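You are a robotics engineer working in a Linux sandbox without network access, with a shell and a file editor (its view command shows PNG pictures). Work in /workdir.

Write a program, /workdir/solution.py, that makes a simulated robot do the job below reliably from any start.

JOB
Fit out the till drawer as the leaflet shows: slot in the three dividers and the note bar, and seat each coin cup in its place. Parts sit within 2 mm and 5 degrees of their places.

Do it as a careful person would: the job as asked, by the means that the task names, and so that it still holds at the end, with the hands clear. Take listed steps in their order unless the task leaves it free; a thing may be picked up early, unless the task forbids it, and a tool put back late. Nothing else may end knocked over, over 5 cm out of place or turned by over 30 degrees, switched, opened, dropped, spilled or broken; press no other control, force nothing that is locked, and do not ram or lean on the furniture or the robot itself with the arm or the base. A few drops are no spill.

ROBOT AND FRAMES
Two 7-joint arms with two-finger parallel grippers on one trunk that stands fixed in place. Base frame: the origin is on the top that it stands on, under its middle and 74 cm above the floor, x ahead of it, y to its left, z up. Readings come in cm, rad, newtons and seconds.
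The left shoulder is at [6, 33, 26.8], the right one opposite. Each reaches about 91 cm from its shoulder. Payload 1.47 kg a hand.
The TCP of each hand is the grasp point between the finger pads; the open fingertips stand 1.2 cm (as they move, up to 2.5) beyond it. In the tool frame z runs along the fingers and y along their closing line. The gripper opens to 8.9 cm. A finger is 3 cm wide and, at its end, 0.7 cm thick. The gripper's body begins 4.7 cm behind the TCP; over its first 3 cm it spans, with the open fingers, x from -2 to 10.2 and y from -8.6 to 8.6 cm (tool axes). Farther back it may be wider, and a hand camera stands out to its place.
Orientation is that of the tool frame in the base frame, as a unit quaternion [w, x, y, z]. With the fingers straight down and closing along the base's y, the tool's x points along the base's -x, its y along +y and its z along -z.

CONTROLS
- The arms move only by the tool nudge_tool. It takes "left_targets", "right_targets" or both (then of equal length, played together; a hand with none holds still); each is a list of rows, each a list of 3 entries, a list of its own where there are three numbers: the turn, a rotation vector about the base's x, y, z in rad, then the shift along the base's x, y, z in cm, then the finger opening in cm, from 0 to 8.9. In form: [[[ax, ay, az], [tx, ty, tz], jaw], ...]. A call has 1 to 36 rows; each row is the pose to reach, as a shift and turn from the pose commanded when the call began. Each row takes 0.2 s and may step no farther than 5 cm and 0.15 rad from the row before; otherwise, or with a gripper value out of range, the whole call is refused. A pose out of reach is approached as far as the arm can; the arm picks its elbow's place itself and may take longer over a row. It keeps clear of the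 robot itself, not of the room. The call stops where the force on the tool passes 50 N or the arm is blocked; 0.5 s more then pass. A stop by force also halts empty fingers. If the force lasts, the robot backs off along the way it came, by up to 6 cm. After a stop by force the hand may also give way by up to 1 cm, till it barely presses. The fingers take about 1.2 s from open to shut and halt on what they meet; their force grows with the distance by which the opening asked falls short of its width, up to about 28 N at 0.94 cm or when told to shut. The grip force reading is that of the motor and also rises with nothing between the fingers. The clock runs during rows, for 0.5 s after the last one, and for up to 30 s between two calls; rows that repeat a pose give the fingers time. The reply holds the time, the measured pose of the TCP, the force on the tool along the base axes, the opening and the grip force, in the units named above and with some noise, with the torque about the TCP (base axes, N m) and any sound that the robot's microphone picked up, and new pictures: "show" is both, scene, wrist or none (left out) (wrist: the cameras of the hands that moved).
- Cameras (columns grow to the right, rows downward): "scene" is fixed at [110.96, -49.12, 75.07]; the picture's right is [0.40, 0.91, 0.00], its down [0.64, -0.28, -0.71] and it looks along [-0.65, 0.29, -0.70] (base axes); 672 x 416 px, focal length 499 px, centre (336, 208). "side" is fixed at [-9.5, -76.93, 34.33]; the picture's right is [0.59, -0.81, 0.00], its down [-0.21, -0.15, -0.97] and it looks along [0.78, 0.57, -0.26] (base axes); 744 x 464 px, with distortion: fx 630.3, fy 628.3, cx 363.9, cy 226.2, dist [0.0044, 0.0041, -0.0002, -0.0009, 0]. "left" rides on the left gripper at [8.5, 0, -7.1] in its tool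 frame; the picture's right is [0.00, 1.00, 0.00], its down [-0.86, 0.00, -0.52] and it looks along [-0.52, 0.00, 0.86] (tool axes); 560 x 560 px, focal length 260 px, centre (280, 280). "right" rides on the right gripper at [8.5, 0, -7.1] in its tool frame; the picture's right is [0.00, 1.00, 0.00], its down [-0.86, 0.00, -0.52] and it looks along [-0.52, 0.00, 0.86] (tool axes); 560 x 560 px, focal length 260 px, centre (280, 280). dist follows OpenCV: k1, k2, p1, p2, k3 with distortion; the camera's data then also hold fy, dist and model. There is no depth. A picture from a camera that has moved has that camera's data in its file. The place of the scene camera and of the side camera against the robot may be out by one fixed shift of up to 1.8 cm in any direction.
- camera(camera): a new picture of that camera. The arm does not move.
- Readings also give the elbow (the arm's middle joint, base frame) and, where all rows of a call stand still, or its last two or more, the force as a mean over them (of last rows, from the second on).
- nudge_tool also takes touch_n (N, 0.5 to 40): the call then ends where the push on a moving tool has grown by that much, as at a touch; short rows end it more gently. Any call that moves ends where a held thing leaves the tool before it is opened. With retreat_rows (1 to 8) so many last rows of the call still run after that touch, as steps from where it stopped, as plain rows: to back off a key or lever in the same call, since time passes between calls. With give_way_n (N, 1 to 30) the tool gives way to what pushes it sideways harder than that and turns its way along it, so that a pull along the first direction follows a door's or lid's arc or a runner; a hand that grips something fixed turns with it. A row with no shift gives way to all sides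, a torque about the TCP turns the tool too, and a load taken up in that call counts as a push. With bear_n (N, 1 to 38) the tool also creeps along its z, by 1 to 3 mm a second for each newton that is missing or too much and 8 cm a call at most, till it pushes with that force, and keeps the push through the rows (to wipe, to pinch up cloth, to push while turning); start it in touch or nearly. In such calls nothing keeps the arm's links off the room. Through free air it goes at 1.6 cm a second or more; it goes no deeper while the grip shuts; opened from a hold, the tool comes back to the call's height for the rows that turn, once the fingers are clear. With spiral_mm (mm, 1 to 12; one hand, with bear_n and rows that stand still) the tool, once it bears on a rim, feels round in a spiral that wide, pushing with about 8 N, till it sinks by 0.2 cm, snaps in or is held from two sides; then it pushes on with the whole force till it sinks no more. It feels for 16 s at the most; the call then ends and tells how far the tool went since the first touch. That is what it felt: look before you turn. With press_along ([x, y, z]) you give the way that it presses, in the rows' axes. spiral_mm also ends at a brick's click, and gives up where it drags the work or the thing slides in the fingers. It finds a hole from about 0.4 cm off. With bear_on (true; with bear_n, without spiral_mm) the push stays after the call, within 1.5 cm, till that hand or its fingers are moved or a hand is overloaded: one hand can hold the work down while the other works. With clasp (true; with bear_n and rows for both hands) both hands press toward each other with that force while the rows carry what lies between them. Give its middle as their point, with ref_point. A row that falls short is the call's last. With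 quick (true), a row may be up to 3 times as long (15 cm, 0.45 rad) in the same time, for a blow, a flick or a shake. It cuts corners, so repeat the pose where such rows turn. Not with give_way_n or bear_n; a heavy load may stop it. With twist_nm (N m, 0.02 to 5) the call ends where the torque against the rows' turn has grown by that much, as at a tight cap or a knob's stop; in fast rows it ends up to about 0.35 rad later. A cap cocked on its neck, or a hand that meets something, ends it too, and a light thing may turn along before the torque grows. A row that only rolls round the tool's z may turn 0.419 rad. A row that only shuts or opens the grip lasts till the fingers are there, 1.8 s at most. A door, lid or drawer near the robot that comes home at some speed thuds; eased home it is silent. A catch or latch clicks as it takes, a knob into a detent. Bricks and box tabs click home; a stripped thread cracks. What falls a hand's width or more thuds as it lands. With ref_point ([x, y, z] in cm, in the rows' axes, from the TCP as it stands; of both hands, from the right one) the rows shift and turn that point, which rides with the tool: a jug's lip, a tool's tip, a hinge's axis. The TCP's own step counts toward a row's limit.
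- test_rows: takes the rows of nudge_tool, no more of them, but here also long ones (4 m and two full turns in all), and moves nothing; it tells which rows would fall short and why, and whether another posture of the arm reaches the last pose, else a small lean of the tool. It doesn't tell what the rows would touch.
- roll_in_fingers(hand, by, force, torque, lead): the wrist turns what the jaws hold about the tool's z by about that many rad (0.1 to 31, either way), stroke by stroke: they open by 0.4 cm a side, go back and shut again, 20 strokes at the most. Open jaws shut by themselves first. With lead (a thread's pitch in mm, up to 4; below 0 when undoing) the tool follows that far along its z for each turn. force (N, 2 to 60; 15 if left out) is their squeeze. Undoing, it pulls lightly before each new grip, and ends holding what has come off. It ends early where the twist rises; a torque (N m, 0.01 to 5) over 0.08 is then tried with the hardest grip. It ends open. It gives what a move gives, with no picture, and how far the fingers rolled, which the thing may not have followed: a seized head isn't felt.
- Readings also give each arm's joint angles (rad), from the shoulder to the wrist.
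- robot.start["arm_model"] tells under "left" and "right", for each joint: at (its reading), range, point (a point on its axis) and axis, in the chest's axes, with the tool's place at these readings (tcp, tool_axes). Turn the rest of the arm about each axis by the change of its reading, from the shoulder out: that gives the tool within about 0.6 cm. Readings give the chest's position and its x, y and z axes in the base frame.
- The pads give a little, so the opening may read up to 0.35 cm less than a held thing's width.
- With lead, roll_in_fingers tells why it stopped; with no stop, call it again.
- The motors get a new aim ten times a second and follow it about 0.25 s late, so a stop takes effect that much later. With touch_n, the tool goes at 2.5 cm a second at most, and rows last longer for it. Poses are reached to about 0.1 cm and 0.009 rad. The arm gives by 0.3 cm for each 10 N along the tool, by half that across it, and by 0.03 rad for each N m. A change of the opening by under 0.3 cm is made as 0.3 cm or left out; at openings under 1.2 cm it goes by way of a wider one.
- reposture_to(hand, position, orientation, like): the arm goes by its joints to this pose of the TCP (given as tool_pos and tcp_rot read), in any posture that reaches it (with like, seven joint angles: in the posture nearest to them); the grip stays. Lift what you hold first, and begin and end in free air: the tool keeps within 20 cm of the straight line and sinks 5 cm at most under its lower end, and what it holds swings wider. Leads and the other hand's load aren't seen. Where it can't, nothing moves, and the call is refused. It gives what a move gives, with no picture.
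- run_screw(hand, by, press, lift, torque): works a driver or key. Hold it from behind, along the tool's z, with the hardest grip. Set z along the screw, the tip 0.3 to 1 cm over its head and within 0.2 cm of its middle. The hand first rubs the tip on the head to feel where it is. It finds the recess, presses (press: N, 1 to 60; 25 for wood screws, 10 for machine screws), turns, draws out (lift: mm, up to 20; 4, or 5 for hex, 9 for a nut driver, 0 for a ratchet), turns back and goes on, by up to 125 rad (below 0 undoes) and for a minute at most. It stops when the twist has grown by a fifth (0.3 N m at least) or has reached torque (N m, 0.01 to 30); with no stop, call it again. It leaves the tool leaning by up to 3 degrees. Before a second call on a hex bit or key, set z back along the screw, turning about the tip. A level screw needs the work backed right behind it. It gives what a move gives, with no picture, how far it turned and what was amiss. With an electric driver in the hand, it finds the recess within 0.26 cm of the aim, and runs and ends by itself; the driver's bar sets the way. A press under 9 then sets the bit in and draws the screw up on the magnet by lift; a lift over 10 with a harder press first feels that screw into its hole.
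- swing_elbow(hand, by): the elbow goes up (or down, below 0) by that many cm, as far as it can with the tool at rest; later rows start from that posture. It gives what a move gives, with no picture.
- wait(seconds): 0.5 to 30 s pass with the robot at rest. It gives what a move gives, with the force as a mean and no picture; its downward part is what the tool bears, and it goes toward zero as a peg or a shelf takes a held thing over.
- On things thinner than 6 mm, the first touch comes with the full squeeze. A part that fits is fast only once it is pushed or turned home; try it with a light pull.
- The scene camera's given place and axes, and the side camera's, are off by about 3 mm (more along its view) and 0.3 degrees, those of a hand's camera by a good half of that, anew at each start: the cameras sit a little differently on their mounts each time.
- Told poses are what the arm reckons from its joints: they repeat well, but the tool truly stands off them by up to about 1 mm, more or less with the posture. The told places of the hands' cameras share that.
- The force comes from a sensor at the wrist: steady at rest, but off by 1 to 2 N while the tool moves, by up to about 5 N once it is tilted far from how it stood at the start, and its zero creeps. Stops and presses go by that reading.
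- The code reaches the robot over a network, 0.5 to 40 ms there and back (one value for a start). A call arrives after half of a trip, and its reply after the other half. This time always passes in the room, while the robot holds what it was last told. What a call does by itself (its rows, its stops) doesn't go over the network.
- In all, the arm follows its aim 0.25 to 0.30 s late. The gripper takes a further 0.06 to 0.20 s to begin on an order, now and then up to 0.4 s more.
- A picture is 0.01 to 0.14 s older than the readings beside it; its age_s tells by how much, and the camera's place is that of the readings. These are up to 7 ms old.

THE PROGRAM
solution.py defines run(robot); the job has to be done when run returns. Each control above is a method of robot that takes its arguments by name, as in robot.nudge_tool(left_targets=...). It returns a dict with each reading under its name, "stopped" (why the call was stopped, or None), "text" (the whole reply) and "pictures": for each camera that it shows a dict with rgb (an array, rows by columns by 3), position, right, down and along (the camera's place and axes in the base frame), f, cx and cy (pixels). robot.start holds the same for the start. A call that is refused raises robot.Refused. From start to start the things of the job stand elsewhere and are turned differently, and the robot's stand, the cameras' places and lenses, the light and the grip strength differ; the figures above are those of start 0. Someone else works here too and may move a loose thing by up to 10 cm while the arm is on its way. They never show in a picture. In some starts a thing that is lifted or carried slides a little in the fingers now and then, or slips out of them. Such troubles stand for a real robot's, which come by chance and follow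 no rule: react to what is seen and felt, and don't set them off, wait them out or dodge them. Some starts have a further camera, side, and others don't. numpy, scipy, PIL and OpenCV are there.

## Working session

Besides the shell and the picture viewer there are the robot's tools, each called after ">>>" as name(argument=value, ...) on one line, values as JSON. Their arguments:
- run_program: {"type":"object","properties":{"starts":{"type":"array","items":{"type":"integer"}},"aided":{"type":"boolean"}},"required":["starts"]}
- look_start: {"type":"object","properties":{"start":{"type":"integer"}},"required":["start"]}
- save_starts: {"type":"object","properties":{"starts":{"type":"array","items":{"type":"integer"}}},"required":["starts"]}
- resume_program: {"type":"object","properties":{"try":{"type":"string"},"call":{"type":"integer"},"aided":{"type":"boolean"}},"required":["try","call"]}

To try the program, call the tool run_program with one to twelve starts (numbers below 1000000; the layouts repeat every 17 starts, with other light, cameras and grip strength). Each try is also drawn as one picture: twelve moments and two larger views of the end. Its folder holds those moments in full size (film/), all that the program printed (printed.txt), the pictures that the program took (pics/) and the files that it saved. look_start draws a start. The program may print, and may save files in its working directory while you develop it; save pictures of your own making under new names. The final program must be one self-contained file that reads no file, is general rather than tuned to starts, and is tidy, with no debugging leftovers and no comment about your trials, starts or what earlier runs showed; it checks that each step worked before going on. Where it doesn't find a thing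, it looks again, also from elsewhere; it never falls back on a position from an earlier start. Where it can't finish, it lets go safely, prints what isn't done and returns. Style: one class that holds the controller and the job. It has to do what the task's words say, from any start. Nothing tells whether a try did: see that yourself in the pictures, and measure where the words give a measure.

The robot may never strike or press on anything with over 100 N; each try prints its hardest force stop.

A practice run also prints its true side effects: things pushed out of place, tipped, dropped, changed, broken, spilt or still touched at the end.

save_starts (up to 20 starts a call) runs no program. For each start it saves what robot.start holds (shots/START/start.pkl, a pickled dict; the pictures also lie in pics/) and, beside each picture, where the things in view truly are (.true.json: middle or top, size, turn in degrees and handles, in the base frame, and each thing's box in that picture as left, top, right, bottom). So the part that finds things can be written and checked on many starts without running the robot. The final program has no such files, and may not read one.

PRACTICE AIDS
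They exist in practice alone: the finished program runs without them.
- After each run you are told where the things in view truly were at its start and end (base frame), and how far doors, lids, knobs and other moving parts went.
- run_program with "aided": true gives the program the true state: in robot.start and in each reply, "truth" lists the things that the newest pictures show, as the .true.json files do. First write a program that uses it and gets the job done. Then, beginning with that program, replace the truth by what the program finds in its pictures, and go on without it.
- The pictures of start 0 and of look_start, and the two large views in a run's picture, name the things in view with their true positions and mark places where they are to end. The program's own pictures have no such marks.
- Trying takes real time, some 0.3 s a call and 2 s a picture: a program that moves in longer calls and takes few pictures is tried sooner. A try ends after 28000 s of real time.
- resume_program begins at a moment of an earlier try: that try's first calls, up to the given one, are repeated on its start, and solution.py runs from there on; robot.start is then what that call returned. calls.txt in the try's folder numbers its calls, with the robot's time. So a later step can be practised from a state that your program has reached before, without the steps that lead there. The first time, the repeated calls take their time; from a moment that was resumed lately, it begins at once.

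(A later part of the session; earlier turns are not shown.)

```bash
cd /workdir; sed -n 318,406p src/a_geometry.py; cat src/c_search.py
```

```text
def middle_of(thing):
    return transform(thing.pose, thing.shape.middle)


def top_of(thing):
    return transform(thing.pose, thing.shape.dots)[:, 2].max()


def flips(shape, pose):
    """The pose, and the three others in which the shape fills the same box."""
    return [turned(pose, transform(pose, shape.middle), np.pi * axis) for axis in (0 * UP, *pose[:3, :3].T)]


def floor_under(part):
    """The height to which the fingers must not come down, since a cup may stand on or against its board."""
    on_table = transform(part.pose, part.shape.corners)[:, 2].min() < 0.4 and part.pose[2, 2] > 0.99
    return BOARD_TOP if part.shape is CUP and not on_table else 0.0


def grounded(shape, pose, z=0.0):
    """The pose raised or lowered till the shape's lowest point is at the height z."""
    return moved(pose, (z - transform(pose, shape.dots)[:, 2].min()) * UP)


def apart(shape, pose, other):
    """How far the shape's corners move at the most from one pose to the other."""
    return np.linalg.norm(transform(pose, shape.corners) - transform(other, shape.corners), axis=1).max()


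def pinches(axis, pads, width, openings):
    """The ways to close the jaws along one of a part's axes, from all round it, with the pads' middle at a pad.

    Each has the tool's pose in the part's frame. Later pads and openings count as second best.
    """
    closing, across = np.eye(3)[axis], np.eye(3)[[axis - 2, axis - 1]]
    grasps = []
    for (rank, pad), (tight, opening) in product(enumerate(pads), enumerate(openings)):
        for side, angle in product((1, -1), np.arange(64) * np.pi / 32):
            tool, along = make_pose(pad), np.array([np.cos(angle), np.sin(angle)]) @ across
            tool[:3, :3] = np.stack([np.cross(side * closing, along), side * closing, along], 1)
            grasps.append(SimpleNamespace(tool=backed(tool, PAD_IN_TOOL), width=width, opening=opening,
                                          cost=0.25 * rank + 0.6 * tight))
    return grasps


def seating_grasps(shape):
    """The ways to hold a shape so that it can go into the drawer, the deepest first."""
    if shape is CUP:
        pads = [(x, 0, z + abs(x)) for z in (CUP_RIM - 0.7, CUP_RIM + 0.1) for x in (0, -0.4, 0.4)]
        return [grasp for grasp in pinches(1, pads, 2 * TAB_HALF, [1.9]) if grasp.tool[2, 2] < -0.7]
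    width, z = 2 * shape.high[1], max(shape.high[2] - 1.5, 1.0)
    pads = [(x, 0, z + rise) for x in (0, -1.2, 1.2, -2.4, 2.4, -4, 4) for rise in (0, 0.3)]
    return [grasp for grasp in pinches(1, pads, width, [width + 1.8]) if grasp.tool[2, 2] < -0.87]


def cup_grasps():
    """The ways to hold a cup by its outside, however it lies: by two walls, or between rim and bottom."""
    grasps = []
    for axis, half in enumerate((CUP_HALF_X, CUP_HALF_Y)):
        far = (CUP_HALF_Y, CUP_HALF_X)[axis] - 0.8
        spots = [*product((0, -1.5, 1.5), (1.9, 2.4, 1.2)), *product((-far, far), (2.6, 0.8))]
        pads = [np.roll((0, shift), axis).tolist() + [z] for shift, z in spots]
        grasps += pinches(axis, pads, 2 * half - 0.08, [2 * half + 1.8, 2 * half + 1.0])
    for x, y in product((0, -1.8, 1.8), (-2.5, 2.5, -2.9, 2.9)):
        grasps += [grasp for grasp in pinches(2, [(x, y, CUP_RIM / 2)], CUP_RIM, [CUP_RIM + 1.8, CUP_RIM + 1.0])
                   if np.dot(grasp.tool[:2, 2], (x, y)) < -0.5 * np.hypot(x, y)]
    return grasps


def slat_grasps(shape, leans=(0, -0.2, 0.2)):
    """The ways to hold a slat anywhere along it, however it lies: by its faces, or by its edges, also askew."""
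    by_faces = [(roll, depth, 0.1 * rank) for roll in (-np.pi / 2, np.pi / 2)
                for rank, depth in enumerate(np.array([2.7, 1.5, 1.1]).clip(0, shape.high[2] - 0.2) - shape.middle[2])]
    by_edges = [(roll + skew, abs(np.cos(skew)) * shape.high[1] + abs(np.sin(skew)) * shape.middle[2] + beyond,
                 0.3 + 4 * abs(skew) + 0.5 * rank) for roll, skew in product((0, np.pi), (0, -0.25, 0.25, -0.5, 0.5))
                for rank, beyond in enumerate((0.7, -0.1, -0.22))]
    along, grasps = np.eye(3)[0], []
    for (roll, depth, cost), lean, side in product(by_faces + by_edges, leans, (1, -1)):
        inward = np.array([0, np.cos(roll), np.sin(roll)])
        closing, fingers = side * np.cross(along, inward), np.cos(lean) * inward + np.sin(lean) * along
        width = 2 * np.abs(closing) @ shape.half
        for x, room in product(np.linspace(-10.5, 10.5, 15), (1.6, 0.8)):
            tool = make_pose(shape.middle + x * along + (depth - FINGER_HALF * abs(lean)) * inward)
            tool[:3, :3] = np.stack([np.cross(closing, fingers), closing, fingers], 1)
            grasps.append(SimpleNamespace(tool=backed(tool, fingertip_reach(width)), width=width, opening=width + room,
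                                          cost=cost + 0.1 * abs(x) + 4 * abs(lean) - room))
    return grasps
# ------------------------------------------------------------------------------------ searching

def pictured_plane(view, z, centre, half, cell, known):
    """The picture laid onto a square of the level plane at height z: colours, points, and which are of use.

    Those on the hands and on the edges of known things are of no use in a search.
    """
    steps = np.arange(-half, half, cell)
    points = np.stack([*np.meshgrid(steps + centre[0], steps + centre[1]), np.full((len(steps),) * 2, z)], -1)
    pixels = project(view, points)
    free = np.ones(view.rgb.shape[:2], np.float32)
    for thing in known:
        for pixel in edge_points(view, thing, known).pixels:
            cv2.circle(free, np.int32(pixel.round()).tolist(), 3, 0, -1)
    useful = in_sight(view, points.reshape(-1, 3), ()).reshape(points.shape[:2]) & (sample(free, pixels) > 0.5)
    return sample(view.rgb, pixels), points, useful


def outline_matches(view, shape, centre, half, known, count, cell=0.25):
    """The likeliest poses, up to a half turn, of a shape that stands on the table, by the edges of its top."""
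    level = shape.edges[0, 0, 2]
    edges = shape.edges[np.all(shape.edges[..., 2] == level, axis=1), :, :2]
    radius = np.linalg.norm(edges, axis=2).max()
    image, points, useful = pictured_plane(view, level, centre, half + radius, cell, known)
    image = 100 * np.log(image.clip(0) + 25)
    gradient = np.stack([cv2.Sobel(image, cv2.CV_32F, *order) / 8 for order in ((1, 0), (0, 1))], -1)
    energy = np.sum(gradient ** 2, axis=(2, 3)) + 1e-6
    strength = cv2.erode(useful.astype(np.float32), None) * energy / (energy + 40)
    reach = int(radius / cell) + 2
    best, best_yaw = np.zeros_like(strength), np.zeros_like(strength)
    lengths = np.abs(edges[:, 1] - edges[:, 0])
    for yaw in np.arange(0, np.pi, min(0.35 / radius, 0.1)):
        axes = np.array([[np.cos(yaw), np.sin(yaw)], [-np.sin(yaw), np.cos(yaw)]], np.float32)
        score = 0
        for axis in (0, 1):
            stencil = np.zeros((2 * reach + 1,) * 2, np.uint8)
            lines = (edges[lengths.argmax(axis=1) == axis] @ axes / cell + reach) * 16
            cv2.polylines(stencil, np.int32(lines.round()), False, 255, 1, cv2.LINE_AA, 4)
            square = np.sum(np.tensordot(gradient, axes[1 - axis], 1) ** 2, axis=2) / energy
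            stencil = stencil.astype(np.float32) * lengths[:, axis].sum() / max(stencil.sum(), 1)
            score += cv2.filter2D(strength * square ** 4, -1, stencil, borderType=cv2.BORDER_CONSTANT)
        best_yaw[score > best] = yaw
        best = np.maximum(best, score)
    poses = []
    for _ in range(count):
        peak = np.unravel_index(best.argmax(), best.shape)
        poses.append(make_pose((*points[peak][:2], 0), best_yaw[peak] * UP))
        best[np.linalg.norm(points - points[peak], axis=2) < 1.5] = 0
    return poses


def edge_maps(view, known):
    """For each of 12 directions, how clearly each pixel lies on an edge that runs that way and is no known thing's."""
    image = 100 * np.log(view.rgb.clip(0) + 25)
    gradient = np.stack([cv2.Sobel(image, cv2.CV_32F, *order) / 8 for order in ((1, 0), (0, 1))], -1)
    energy = np.sum(gradient ** 2, axis=(2, 3)) + 1e-6
    grid = np.moveaxis(np.indices(view.rgb.shape[:2])[::-1, ::4, ::4], 0, -1)
    rays = np.concatenate([(grid - view.centre) / view.focal, np.ones_like(grid[..., :1])], -1)
    clear = in_sight(view, transform(camera_pose(view), 30 * rays).reshape(-1, 3), ()).reshape(grid.shape[:2])
    strength = cv2.resize(np.float32(clear), view.rgb.shape[1::-1]) * energy / (energy + 30)
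    explained = [edge_points(view, thing, known) for thing in known]
    maps = []
    for angle in np.arange(12) * np.pi / 12:
        normal = np.float32([-np.sin(angle), np.cos(angle)])
        maps.append(strength * (np.sum((gradient @ normal) ** 2, axis=2) / energy) ** 5)
        for points in explained:
            along = np.abs(points.normal @ normal) > 0.93
            for pixel, tangent in zip(points.pixels[along], points.tangent[along]):
                cv2.line(maps[-1], *np.int32([pixel - 3 * tangent + 0.5, pixel + 3 * tangent + 0.5]).tolist(), 0, 3)
    return np.stack(maps)


def line_support(view, maps, lines, count):
    """How well the edge maps bear out each of the lines (..., 2, 3), tried at so many points."""
    start, end = np.moveaxis(project(view, lines).clip(-1e4, 1e4), -2, 0)
    way = np.int32(np.arctan2(*np.moveaxis(end - start, -1, 0)[::-1]) % np.pi * 12 / np.pi + 0.5) % 12
    pixels = start[..., None, :] + (np.arange(count)[:, None] + 0.5) / count * (end - start)[..., None, :]
    pixels = np.int32(pixels + 0.5).clip(0, np.array(maps.shape[:0:-1]) - 1)
    return maps[way[..., None], pixels[..., 1], pixels[..., 0]].mean(axis=-1)


def straight_edges(views, maps, count):
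    """The clearest long straight edges in space that lie near the table, each as its two ends."""
    levels = np.arange(-0.1, 11, 0.15)
    found = []
    for view, own in zip(views, maps):
        for channel in cv2.split(np.uint8(np.sqrt(255 * view.rgb.clip(0, 255)))):
            segments = cv2.createLineSegmentDetector().detect(channel)[0]
            segments = np.reshape([] if segments is None else segments, (-1, 2, 2))
            for segment in segments[np.linalg.norm(segments[:, 0] - segments[:, 1], axis=1) > 40]:
                ends = [point_at_height(view, pixel, levels[:, None]) for pixel in segment]
                lines = np.stack(np.broadcast_arrays(ends[0][:, None], ends[1]), 2).reshape(-1, 2, 3)
                length = np.linalg.norm(lines[:, 1] - lines[:, 0], axis=1)
                fitting = (np.abs(lines[:, 1, 2] - lines[:, 0, 2]) < 0.5 * length) & (length > 4) & (length < 25)
                if fitting.any() and line_support(view, own, lines[0], 12) > 0.4:
                    support = sum(line_support(*pair, lines[fitting], 8) for pair in zip(views, maps))
                    best = np.flatnonzero(fitting)[support.argmax()]
                    found.append((support.max() + 0.05 * length[best], lines[best]))
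    edges = []
    for _, line in sorted(found, key=lambda edge: -edge[0]):
        if all(np.linalg.norm(np.cross(line - a, unit(b - a)), axis=1).max() > 0.3 for a, b in edges):
            edges.append(line)
    return edges[:count]


def box_support(views, maps, shape, poses):
    """How well the edge maps bear out the shape's outer box at each of the poses."""
    pairs = np.array([(a, a + step) for step in (1, 2, 4) for a in range(8) if not a & step])
    edges = shape.corners[pairs]
    lines = np.einsum("nij,ekj->neki", poses[:, :3, :3], edges) + poses[:, None, None, :3, 3]
    outward = np.sign(edges.mean(axis=1) - shape.middle)
    weights = np.linalg.norm(edges[:, 1] - edges[:, 0], axis=1) ** 0.7
    score = -10.0 * (lines[..., 2].min(axis=(1, 2)) < -0.5)
    for view, own in zip(views, maps):
        eye = np.einsum("nji,nj->ni", poses[:, :3, :3], camera_pose(view)[:3, 3] - poses[:, :3, 3])
        facing = np.any((eye[:, None] - edges[:, 0]) * outward > 0, axis=2)
        score += (facing * (line_support(view, own, lines, 14) - 0.15)) @ weights
    return score


def slat_matches(views, shape, known, count):
    """The likeliest poses of a slat's outer box, with one of its long edges on a straight edge of the views.

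    It is tried flat, on edge and at the slant that fits best.
    """
    maps = [edge_maps(view, known) for view in views]
    rolls = np.array([[make_pose(turn=(roll, 0, 0)) @ make_pose((0, side * shape.high[1], 0))
                       for roll in np.arange(160) * np.pi / 80] for side in (1, -1)])
    shifts = np.array([make_pose((x, 0, 0)) for x in np.arange(-10, 10, 0.12)])
    matches = []
    for start, end in straight_edges(views, maps, 16):
        along = unit(end - start)
        line = make_pose((start + end) / 2, heading(along) * UP) @ make_pose(turn=(0, -np.arcsin(along[2]), 0))
        for rolled in line @ rolls:
            for pose in (rolled[box_support(views, maps, shape, rolled).argmax()], *rolled[::40]):
                support = box_support(views, maps, shape, pose @ shifts)
                best = pose @ shifts[support.argmax()]
                if in_work_area(best[:3, 3]) and buried(shape, best, known) < 0.15:
                    matches.append((support.max() - 5 * hovers(shape, best, known), best))
    return list(islice(distinct(shape, [pose for _, pose in sorted(matches, key=lambda match: -match[0])]), count))


def distinct(shape, poses):
    """The poses without those in which the shape fills about the same box as in an earlier one."""
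    kept = []
    for pose in poses:
        if all(min(apart(shape, flip, other) for flip in flips(shape, pose)) > 0.4 for other in kept):
            kept.append(pose)
            yield pose


def has_colour(rgb, colour):
    """Which of the white-balanced colours are those of the cup of that colour."""
    hue, saturation, value = np.moveaxis(cv2.cvtColor(np.float32(rgb).clip(0, 255), cv2.COLOR_RGB2HSV), -1, 0)
    middle, tolerance, least = CUP_HUES[colour]
    return (np.abs((hue - middle + 180) % 360 - 180) < tolerance * saturation) & (saturation > least) & (value > 12)


def colour_patches(view, colour):
    """Outlines of the patches of a cup's colour that could, by their size, be the most of a cup."""
    mask = has_colour(view.rgb * view.mount.gain, colour).astype(np.uint8)
    mask = cv2.morphologyEx(cv2.morphologyEx(mask, cv2.MORPH_OPEN, None), cv2.MORPH_CLOSE, np.ones((5, 5)))
    patches = []
    for contour in cv2.findContours(mask, cv2.RETR_EXTERNAL, cv2.CHAIN_APPROX_SIMPLE)[0]:
        pixels = contour[:, 0].astype(float)
        spot = point_at_height(view, (pixels.min(0) + pixels.max(0)) / 2, CUP_RIM)
        depth = transform(inverse(camera_pose(view)), spot)[2]
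        if depth < 60 and 12 < cv2.contourArea(contour) * (depth / view.focal) ** 2 < 110:
            patches.append(SimpleNamespace(view=view, pixels=pixels, spot=spot))
    return patches


def cup_rests(tilts, heights):
    """Poses of a cup's middle when it is tipped by each of the tilts, to all sides, over ground of each height."""
    turns = [tilt * direction(yaw) for tilt in tilts for yaw in np.arange(8 if tilt else 1) * np.pi / 4]
    return [grounded(CUP, make_pose(turn=turn), height) @ make_pose(CUP.middle) for turn in turns for height in heights]


def patch_matches(views, colour, rests, freedom):
    """Poses of a cup whose outlines are those of the coloured patches, within freedom of one of the rests."""
    ways = np.array([(np.cos(a), np.sin(a)) for a in np.arange(0, 2 * np.pi, np.pi / 16)])
    corners = np.unique(CUP.edges.reshape(-1, 3), axis=0)
    patches = [colour_patches(view, colour) for view in views]
    for patch in sum(patches, []):
        extents = patch.pixels @ ways.T
        beyond = patch.pixels[extents.argmax(axis=0)] + 3 * ways
        patch.extent = extents.max(axis=0) + 1
        patch.whole = in_sight(patch.view, np.array([point_at_height(patch.view, p, CUP_RIM) for p in beyond]), ())
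    matches = []
    for group in product(*(found or [None] for found in patches)):
        group = [patch for patch in group if patch]
        if not group or np.ptp([patch.spot for patch in group], axis=0).max() > 5:
            continue

        def misses(change, start):
            points = transform(moved(start, change[:3], change[3:]), corners - CUP.middle)
            gaps = [(project(p.view, points) @ ways.T).max(axis=0) - p.extent for p in group]
            gaps = [np.where(p.whole, gap, np.minimum(gap, 0)) for p, gap in zip(group, gaps)]
            return np.concatenate([*gaps, change / (3, 3, 5 * freedom, freedom, freedom, 3)])

        spot = np.mean([patch.spot for patch in group], axis=0) * (1, 1, 0)
        for rest, yaw in product(rests, np.arange(4) * np.pi / 4):
            start = moved(rest, spot - rest[:3, 3] * (1, 1, 0)) @ make_pose(turn=yaw * UP)
            result = least_squares(misses, np.zeros(6), loss="soft_l1", ftol=1e-3, max_nfev=25, args=(start,))
            pose = moved(start, result.x[:3], result.x[3:]) @ make_pose(-CUP.middle)
            matches.append((result.cost / len(group), pose))
    poses = []
    for _, pose in sorted(matches, key=lambda match: match[0]):
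        if all(cKDTree(transform(other, corners)).query(transform(pose, corners))[0].max() > 0.4 for other in poses):
            poses.append(pose)
    return poses
```

```bash
cd /workdir; cat src/d_motion.py src/e_look.py
```

```text
# ------------------------------------------------------------------------------------ the robot

class TillFitter:
    """Controls the robot and does the job. A step that goes wrong raises RuntimeError.

    aim is each hand's commanded pose and held what it holds. attempts lists the poses that have been tried in vain.
    """

    def __init__(self, robot):
        self.robot = robot
        self.reading = robot.start
        self.shoulder = {hand: np.add(robot.start["chest position"], robot.start["arm_model"][hand]["point"][0])
                         for hand in ("left", "right")}
        self.jaw = dict.fromkeys(self.shoulder, JAW_OPEN)
        self.mount = {hand: SimpleNamespace(pose=np.eye(4), gain=np.ones(3)) for hand in self.shoulder}
        self.aim = {hand: self.tool(hand) for hand in self.shoulder}
        self.held = {}
        self.drawer, self.rack = make_part("drawer", DRAWER), make_part("rack", RACK)
        self.parts = make_parts()
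        self.lookout_views = {}
        self.attempts = []
        self.calibrated = False

    # ---- moving

    def tool(self, hand="right"):
        w, x, y, z = self.reading[hand + "_tcp_rot"]
        return make_pose(self.reading[hand + "_tool_pos"], Rotation.from_quat([x, y, z, w]).as_rotvec())

    def width(self, hand="right"):
        return self.reading[hand + "_width"]

    def nudge(self, poses, hand="right", **options):
        """Play one call's poses. Tells whether they ran to their end, and notices a lost part.

        The arm scatters about the commanded pose, from which the rows count, so that is kept in aim.
        """
        rows = [difference(pose, self.aim[hand]) for pose in poses]
        targets = [[turn.tolist(), shift.tolist(), float(self.jaw[hand])] for shift, turn in rows]
        self.reading = self.robot.nudge_tool(**{hand + "_targets": targets}, **options)
        shift, turn = difference(self.tool(hand), poses[-1])
        arrived = self.reading["stopped"] is None and np.linalg.norm(shift) < 0.25 and np.linalg.norm(turn) < 0.02
        self.aim[hand] = moved(poses[-1], 0.15 * shift, 0.15 * turn) if arrived else self.tool(hand)
        for holder, hold in list(self.held.items()):
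            hold.part.pose = self.tool(holder) @ hold.grip
            if self.width(holder) < 0.7 * hold.width:
                del self.held[holder]
                hold.part.known = False
                raise RuntimeError(f"the {hold.part.name} slipped out of the fingers")
        return self.reading["stopped"] is None

    def wrist_roll(self, pose, hand="right"):
        """Roughly the last joint's angle at this pose."""
        return wrap(np.pi - self.yaw(pose) + heading(pose[:3, 3] - self.shoulder[hand]))

    @staticmethod
    def yaw(pose):
        """The heading in which the camera looks once the tool's lean is taken out."""
        w, _, _, z = np.roll(Rotation.from_matrix(pose[:3, :3] @ np.diag([-1, 1, -1])).as_quat(), 1)
        return 2 * np.arctan2(z, w)

    def path(self, start, goal, hand, step):
        """Poses along the straight way, which turns the way round that the wrist allows."""
        swing = wrap(heading(goal[:3, 3] - self.shoulder[hand]) - heading(start[:3, 3] - self.shoulder[hand]))
        spin = self.wrist_roll(start, hand) - self.wrist_roll(goal, hand) + swing
        shift, lean = difference(moved(goal, turn=-spin * UP), start)
        count = int(np.ceil(max(np.linalg.norm(shift) / step, (abs(spin) + np.linalg.norm(lean)) / 0.13, 1)))
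        return [moved(moved(start, shift * share, lean * share), turn=spin * share * UP)
                for share in np.arange(1, count + 1) / count]

    def follow(self, poses, hand="right", **options):
        """Go through the poses. Tells whether nothing stopped the hand or held it back."""
        for first in range(0, len(poses), 22):
            shift, turn = difference(poses[first], self.aim[hand])
            if np.linalg.norm(shift) > 4.9 or np.linalg.norm(turn) > 0.148:
                return False
            if not self.nudge(poses[first:first + 22], hand, **options):
                return False
        return True

    def move(self, *goals, hand="right", step=3.5):
        """Go through free air by way of the goals."""
        poses = [self.aim[hand]]
        for goal in goals:
            poses += self.path(poses[-1], goal, hand, step)
        free = self.follow(poses[1:] + poses[-1:], hand)
        shift, turn = difference(goals[-1], self.tool(hand))
        if not free or np.linalg.norm(shift) > 0.8 or np.linalg.norm(turn) > 0.04:
            raise RuntimeError(f"the {hand} hand did not get to {goals[-1][:3, 3].round(1)}")

    def route(self, start, goal, load):
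        """Poses that lead to the goal high enough for the right hand and its load to pass over everything.

        load is the corners, in the tool frame, of what the hand carries. That turns only once it is under way.
        """
        held = [hold.part for hold in self.held.values()]
        top = max([FITTED_TOP, *(top_of(thing) for thing in self.known() if not any(thing is part for part in held))])

        def raised(pose):
            hand_lift = top + 1.1 - hand_corners(pose, self.width())[:, 2].min()
            load_lifts = top + 3.4 - transform(pose, load)[:, 2]
            return moved(pose, max(0, hand_lift, *load_lifts) * UP)

        first, last = raised(start), raised(goal)
        under_way = [raised(moved(first, 0.25 * difference(last, first)[0]))] if len(load) else []
        return [first, *under_way, last, goal]

    def load(self):
        """The corners, in the tool frame, of what the right hand carries."""
        hold = self.held.get("right")
        return transform(hold.grip, hold.part.shape.corners) if hold else np.zeros((0, 3))

    def travel(self, goal):
        """Bring the right hand to the goal, over the top of everything."""
        self.move(*self.route(self.aim["right"], goal, self.load()))

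    def feel_to(self, goal, force, step=0.4, hand="right"):
        """Go to the goal slowly, stopping at a touch. Gives how far the hand is still from it."""
        poses = self.path(self.aim[hand], goal, hand, step)
        self.follow(poses + poses[-1:], hand, touch_n=force)
        return np.linalg.norm(difference(goal, self.tool(hand))[0])

    def set_jaw(self, opening, hand="right"):
        self.jaw[hand] = opening
        self.nudge([self.aim[hand]], hand)

    def awkwardness(self, pose, hand="right"):
        """Zero at a pose that the arm takes with ease, growing to one at its limits."""
        x, y, along = transform(inverse(backed(pose, -FLANGE_IN_TOOL)), self.shoulder[hand])
        stretch = np.hypot(along, np.hypot(x, y) - 7.6)
        return max(0, (stretch - 57) / 6.5, (21 - stretch) / 6, (abs(self.wrist_roll(pose, hand)) - 2.0) / 0.75)

    def overhang(self, pose):
        """How far the hand reaches past the work into the room that the leaning leaflet may take up."""
        edge = max(transform(thing.pose, thing.shape.corners)[:, 1].max() for thing in (self.drawer, *self.known()))
        return max(0, (hand_corners(pose, 2) @ (0, 1, -0.4)).max() - edge - 2)

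    def reachable(self, *goals, hand="right"):
        """Whether the arm can go by way of the goals without swinging toward the leaflet between them."""
        poses = [self.aim[hand]]
        for goal in goals:
            poses += self.path(poses[-1], goal, hand, 100)[::-5][::-1]
        if max(map(self.overhang, poses)) > max(map(self.overhang, (poses[0], *goals))) + 2:
            return False
        rows, last = [], np.zeros(3)
        for shift, turn in (difference(pose, poses[0]) for pose in poses[1:]):
            last = min(turn, turn - 2 * np.pi * unit(turn), key=lambda way: np.linalg.norm(way - last))
            rows.append([last.tolist(), shift.tolist(), self.jaw[hand]])
        return "every row is in reach" in self.robot.test_rows(**{hand + "_targets": rows})["text"]

    def rise(self, height, hand="right"):
        """Lift the hand to the height, or as far as it gets."""
        start = self.aim[hand]
        self.follow(self.path(start, moved(start, max(height - start[2, 3], 0.1) * UP), hand, 2.5), hand)

    def reposture(self, hand):
        """Lift the hand, and let the arm go by its joints to its rest."""
        position, yaw, joints = RESTS[hand]
        self.rise(position[2] - 1, hand)
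        orientation = np.roll(Rotation.from_matrix(hand_pose(position, yaw)[:3, :3]).as_quat(), 1)
        self.reading = self.robot.reposture_to(hand=hand, position=list(position), orientation=orientation.tolist(),
                                               like=joints)
        self.aim[hand] = self.tool(hand)

    def untwist(self):
        """Give the right arm the posture that suits the whole table, if it has strayed from it."""
        joints = self.reading["right_joint angles"]
        twist = abs(joints[6] - self.wrist_roll(self.tool()))
        if abs(joints[2]) > 0.7 or abs(joints[4]) > 1.3 or joints[5] < 0 or twist > 1:
            self.reposture("right")

    def park_left(self):
        """Bring the left hand to its rest: straight if it can, and else by its joints."""
        position, yaw, joints = RESTS["left"]
        self.jaw["left"] = 0
        if self.reachable(hand_pose(position, yaw), hand="left"):
            self.follow(self.path(self.aim["left"], hand_pose(position, yaw), "left", 3.5), "left")
        twist = np.abs(np.subtract(self.reading["left_joint angles"], joints)).max()
        if twist > 0.6 or np.linalg.norm(self.tool("left")[:3, 3] - position) > 1:
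            self.reposture("left")

    def bring_left(self):
        """Bring the left camera to where it sees the drawer and keeps off the right hand. Tells whether it could."""
        def cost(option):
            pose, bearing, distance = option
            crowding = max(0, 17 - hands_apart(pose, self.tool()))
            return abs(bearing - 2.35) + 0.06 * distance + self.overhang(pose) + 0.3 * crowding

        middle = self.drawer.pose[:3, 3] + 30 * UP
        options = [(viewing_pose(middle + far * direction(bearing), bearing - np.pi + 0.45, 0.25), bearing, far)
                   for bearing, far in product((2.1, 2.35, 2.6, 2.85), (26, 30, 34, 38))]
        for pose, *_ in sorted(options, key=cost):
            if self.reachable(moved(pose, 2 * unit(middle - pose[:3, 3])), pose, hand="left"):
                self.move(pose, hand="left")
                return True
        return False

    # ---- looking

    def look(self, hand="right", slack=0.04):
        """A new view from a hand's camera."""
        picture = self.robot.camera(camera=hand)["pictures"][hand]
        hands = [(self.tool(h), gripper_boxes(self.width(h))[:-1 if h == hand else None]) for h in self.shoulder]
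        return make_view(picture, self.mount[hand], hands, slack)

    def known(self, but=None):
        """The things whose poses are known, but for one."""
        return [thing for thing in (self.drawer, self.rack, *self.parts) if thing.known and thing is not but]

    def look_at(self, target, yaw, distance=22):
        """A view of the target along the heading yaw, with the hand tilted as far as the reach asks for."""
        self.untwist()
        upright = viewing_pose(target + distance * (UP - 0.33 * direction(yaw)), yaw)
        axis = direction(heading(target - self.shoulder["right"]) - np.pi / 2)
        tilt = min(np.arange(-3, 8) / 10,
                   key=lambda tilt: abs(tilt) + self.awkwardness(turned(upright, target, tilt * axis)))
        self.travel(turned(upright, target, tilt * axis))
        return self.look()

    def views_of(self, spot, count=2):
        """Two or three views of a spot on the table from different sides. They are kept till something is moved."""
        yaws = (np.pi / 2, np.pi, 4.2)[:count]
        for yaw in sorted(yaws, key=lambda yaw: abs(wrap(yaw - self.yaw(self.tool())))):
            if (spot, yaw) not in self.lookout_views:
                self.lookout_views[spot, yaw] = self.look_at(np.array([*spot, 4.0]), yaw)
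        return [self.lookout_views[spot, yaw] for yaw in yaws]

    def lookouts(self, thing):
        """The spots to look at: nearest first to where the thing was last seen, if it ever was."""
        if thing.origin is not None:
            return sorted(LOOKOUTS, key=lambda spot: np.linalg.norm(middle_of(thing)[:2] - spot))
        first = LOOKOUTS[1 if thing.shape is DRAWER else 2 if thing.shape is CUP else 0]
        return sorted(LOOKOUTS, key=lambda spot: spot != first)

    def set_drawer(self, pose):
        """Take the drawer, with the parts that sit in it, to be at this pose."""
        self.drawer.pose = pose
        for part in self.parts:
            if part.seat is not None:
                part.pose = pose @ part.seat

    def match_drawer(self, view, poses):
        """Take the drawer to be where it fits the view best, starting from the poses. Gives the agreement."""
        best = (0.0, self.drawer.pose)
        for pose in poses:
            self.set_drawer(make_pose((*pose[:2, 3], 0), heading(pose[:3, 0]) * UP))
            match = best_match([view], self.drawer, self.known(), [self.drawer.pose], level_moves(0.7, 0.03),
                               (0.3, 0.3, 0.2, 0.003, 0.003, 0.03))
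            best = max(best, match, key=lambda match: match[0])
        self.set_drawer(best[1])
        return best[0]

    def find_drawer(self):
        """Look for the drawer from one spot after another, then check it from right above it."""
        before = self.drawer.pose
        for spot in self.lookouts(self.drawer):
            target = np.array([*spot, RIM_Z])
            for yaw in (np.pi, np.pi, 1.5 * np.pi):
                view = self.look_at(target, yaw, 27)
                found = outline_matches(view, DRAWER, target, 20, [], 2)
                poses = [pose @ make_pose(turn=quarter * np.pi / 2 * UP) for pose in found for quarter in range(4)]
                if self.match_drawer(view, poses) > 0.68 and np.linalg.norm((middle_of(self.drawer) - target)[:2]) < 7:
                    sighted(self.drawer, self.drawer.pose)
                    return view
                self.set_drawer(before)
                target = np.array([*lookout_near(found[0][:3, 3]), RIM_Z])
                if np.linalg.norm(target[:2] - spot) > 16:
                    break
        raise RuntimeError("the drawer is nowhere to be seen")

    def calibrate(self):
        """Find the drawer, and by views of it from three sides how the camera sits and tints."""
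        views = [self.find_drawer()]
        views += [self.look_at(middle_of(self.drawer), yaw, 25) for yaw in (1.5 * np.pi, 0.5 * np.pi)]
        self.set_drawer(make_pose((*self.drawer.pose[:2, 3], 0), heading(self.drawer.pose[:3, 0]) * UP))
        if min(register(view, self.drawer, []) for view in views) < 0.7:
            raise RuntimeError("the drawer did not keep still")
        fit(views, [(self.drawer, (1, 1, 0.02, 0.001, 0.001, 0.1))], calibrate=True)
        floor = transform(self.drawer.pose, list(product(range(-6, 7), range(-6, 7), [FLOOR_Z])))
        tint = np.median(sample(views[0].rgb, project(views[0], floor)[None])[0], axis=0)
        self.mount["right"].gain = BIRCH_TINT * tint[1] / tint
        self.calibrated = True

    def find_rack(self):
        """Look for the rack from one spot after another, and for the slats that stand in it."""
        options = level_moves(0.6, 0.03), (0.3, 0.3, 0.05, 0.003, 0.003, 0.03)
        for spot in self.lookouts(self.rack):
            views = self.views_of(spot)
            poses = [pose @ make_pose(turn=turn * UP) for view in views
                     for pose in outline_matches(view, RACK, spot, 14, self.known(), 2) for turn in (0, np.pi)]
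            score, pose = best_match(views, self.rack, self.known(), poses, *options)
            if score > 0.5:
                break
        else:
            raise RuntimeError("the rack is nowhere to be seen")
        sighted(self.rack, pose)
        for part in self.parts:
            if not part.known:
                homes = [pose @ home for home in part.homes]
                homes = [home for home in homes if buried(part.shape, home, self.known(self.rack)) < 0.15]
                score, found = best_match(views, part, self.known(), homes,
                                          level_moves(0.3, 0.01), (0.3, 0.1, 0.1, 0.02, 0.005, 0.01))
                if score > 0.8:
                    sighted(part, found)
        either_way = [pose, pose @ make_pose(turn=np.pi * UP)]
        self.rack.pose = best_match(views, self.rack, self.known(), either_way, *options)[1]

    def search_slat(self, part, spot):
        """The agreement and pose of the best match near the spot for a slat that may lie in any way."""
        views, known = self.views_of(spot, 3), self.known()
        poses = [flip for pose in slat_matches(views, part.shape, known, 10) for flip in flips(part.shape, pose)]
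        poses += [pose for pose in (part.pose, *self.free_places(part)) if buried(part.shape, pose, known) < 0.15]
        score, pose = best_match(views, part, known, poses, level_moves(0.25, 0.01), (0.3, 0.2, 0.2, 0.05, 0.01, 0.01))
        if part.shape is NOTE_BAR:
            pose = max(flips(NOTE_BAR, pose), key=lambda flip: flip[2, 2])
        return score, rested(part.shape, pose, known)

    def search_cup(self, part, spot):
        """The agreement and pose of the best match for a cup near the spot: standing, or else lying in any way."""
        views, known = self.views_of(spot), self.known()
        options = level_moves(0.5, 0.1), (0.3, 0.3, 0.2, 0.05, 0.05, 0.05)
        rests = cup_rests([0], (0, FLOOR_Z, BOARD_TOP, RACK_TOP)) + cup_rests([0.29], [0])
        score, pose = best_match(views, part, known, patch_matches(views, part.colour, rests, 0.01)[:6], *options)
        if score == 0:
            return score, pose
        poses = [rest @ make_pose(turn=heading(pose[:3, 0]) * UP) @ make_pose(-CUP.middle) for rest in rests]
        poses = [moved(p, (transform(pose, CUP_RIM * UP) - transform(p, CUP_RIM * UP)) * (1, 1, 0)) for p in poses]
        score, pose = best_match(views, part, known, [pose, *poses], *options)
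        if score < 0.82:
            views = self.views_of(spot, 3)
            poses = patch_matches(views, part.colour, cup_rests((0, 0.7, np.pi / 2, 2.7), [RACK_TOP]), 0.5)
            score, pose = best_match(views, part, known, [pose, *poses[:24]], *options)
        return score, pose

    def find(self, part, spots, least):
        """Look for a loose part from one spot after another, and closer at a doubtful match.

        The search ends at a very good match, or at two fair ones that agree. The best must be as good as least.
        """
        search, matches = self.search_cup if part.shape is CUP else self.search_slat, {}
        for spot in spots:
            score, pose = matches[spot] = search(part, spot)
            closer = lookout_near(transform(pose, part.shape.middle))
            if 0.6 < score < SURE_MATCH and closer not in matches:
                matches[closer] = search(part, closer)
            score, pose = max(matches.values(), key=lambda match: match[0])
            fair = [other for agreed, other in matches.values() if agreed > FAIR_MATCH]
            if score >= SURE_MATCH or len(list(distinct(part.shape, fair))) < len(fair):
                break
        if score > least:
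            sighted(part, pose)
            for place in self.free_places(part):
                if apart(part.shape, pose, place) < 0.25:
                    part.pose, part.seat = place, inverse(self.drawer.pose) @ place

    def survey(self, due):
        """Find the parts that are due, and look once for the other slats. A hidden one is taken to lie where it did.

        The bar comes first, since a fallen divider may lean on it or lie under it.
        """
        slats = [part for part in self.parts if part.shape is not CUP and part.shape is not due[0].shape]
        for part in sorted(self.parts, key=lambda part: part.shape is not NOTE_BAR):
            if not part.known and part.shape is due[0].shape:
                self.find(part, self.lookouts(part), FAIR_MATCH - 0.07)
            elif not part.known and part.shape is not CUP:
                self.find(part, self.lookouts(part)[:1], FAIR_MATCH)
        if not any(part.known for part in due):
            raise RuntimeError(f"the {due[0].name} is nowhere to be seen")
        for part in slats:
            part.known = part.origin is not None

    def confirm(self, part):
        """Refine a part's pose in a new view, and make sure that it is still there."""
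        views = [self.look(slack=1e-3)]
        if self.held:
            there = self.refit_held(views, *self.held) > 0.4
        else:
            tilt = 0.015 if part.shape is CUP else 0.004
            upright = part.pose[2, 2] > 0.7
            spread = (0.2, 0.2, 0.08, 0.015, tilt, 0.03) if upright else (0.2, 0.08, 0.2, 0.015, 0.03, tilt)
            score, pose = track(views, part, self.known(), level_moves(0.6, 0.05), spread)
            there = score > 0.55
            part.pose = pose if there else part.pose
        if not there:
            raise RuntimeError(f"the {part.name} is not where it was")
        return views

    def refit_held(self, views, hand="right", doubt=False):
        """Fit the held part anew, and look farther for it where it may have slid in the fingers."""
        hold, tool, others = self.held[hand], self.tool(hand), self.known()
        part, pad = hold.part, transform(tool, (0, 0, PAD_IN_TOOL))
        across, closing, along = tool[:3, :3].T
        slides = np.array([(*0.6 * across, 0, 0, 0), (*0.6 * along, 0, 0, 0), (0, 0, 0, *0.07 * closing)])
        part.pose = tool @ hold.first_grip
        score, pose = track(views, part, others, slides, FIRM_GRIP)
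        if score < 0.65 or doubt:
            slips = [*product([0], (-1, 0, 1, 2), np.arange(-4, 5) * 0.13), *product((-1.2, 1.2), (-1, 0, 1), [0])]
            starts = [moved(turned(part.pose, pad, pitch * closing), x * across + z * along) for x, z, pitch in slips]
            slid = best_match(views, part, others, starts, slides, np.multiply(FIRM_GRIP, (3, 1, 3, 1, 5, 1)))
            score, pose = slid if slid[0] > max(score + (0.05 if doubt else 0.15), 0.55) else (score, pose)
        if hand == "left":
            hold.first_grip = inverse(tool) @ pose
        elif apart(part.shape, pose, part.pose) > 0.3:
            hold.first_grip = gripped(inverse(tool) @ pose, hold.grasp)
        part.pose, hold.grip = pose, inverse(tool) @ pose
        return score

    def track_drawer(self, views):
        """Refine the drawer's pose in the views, and make sure that it is still there."""
        score, pose = track(views, self.drawer, self.known(), level_moves(0.7, 0.03), DRAWER_PLAY)
        if score < 0.55:
            raise RuntimeError("the drawer is not where it was")
        self.set_drawer(pose)

    def measure_held(self, part, helped, doubt=False):
        """Fit the held part and the drawer below it in the same pictures, so that the arm's errors drop out.

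        Once the part is down between the walls, little of it may show.
        """
        views = [self.look(slack=1e-3)]
        self.track_drawer(views)
        if helped:
            views.append(self.look("left", slack=0.3))
            if register(views[1], self.drawer, self.known()) < 0.6:
                views.pop()
        if self.refit_held(views, doubt=doubt) < (0.45 if top_of(part) > FITTED_TOP else 0.15):
            raise RuntimeError(f"the {part.name} can't be made out in the fingers")
        fit(views, [(part, FIRM_GRIP), (self.drawer, DRAWER_PLAY)], self.known())
        self.set_drawer(self.drawer.pose)
        self.held["right"].grip = inverse(self.tool()) @ part.pose
        return views

    def seat_error(self, views, part):
        """How far the views show a seated part to be off its place; infinite if they don't show it there."""
        score, pose = track(views, part, self.known(), level_moves(0.5, 0.03), (0.1, 0.1, 0.2, 0.01, 0.01, 0.01))
        return apart(part.shape, pose, part.pose) if score > 0.5 else np.inf

    def check_seats(self, parts):
        """Make sure from three sides that the parts sit in their places; those that don't count as loose again."""
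        views = self.views_of(lookout_near(middle_of(self.drawer)), 3)
        self.track_drawer(views[1:2])
        for view in views:
            register(view, self.drawer, self.known())
            view.slack = 1e-3
        astray = [part for part in parts if self.seat_error(views, part) > 0.3]
        for part in astray:
            part.seat, part.known = None, False
        if astray:
            raise RuntimeError(f"the {astray[0].name} does not sit in its place")
```

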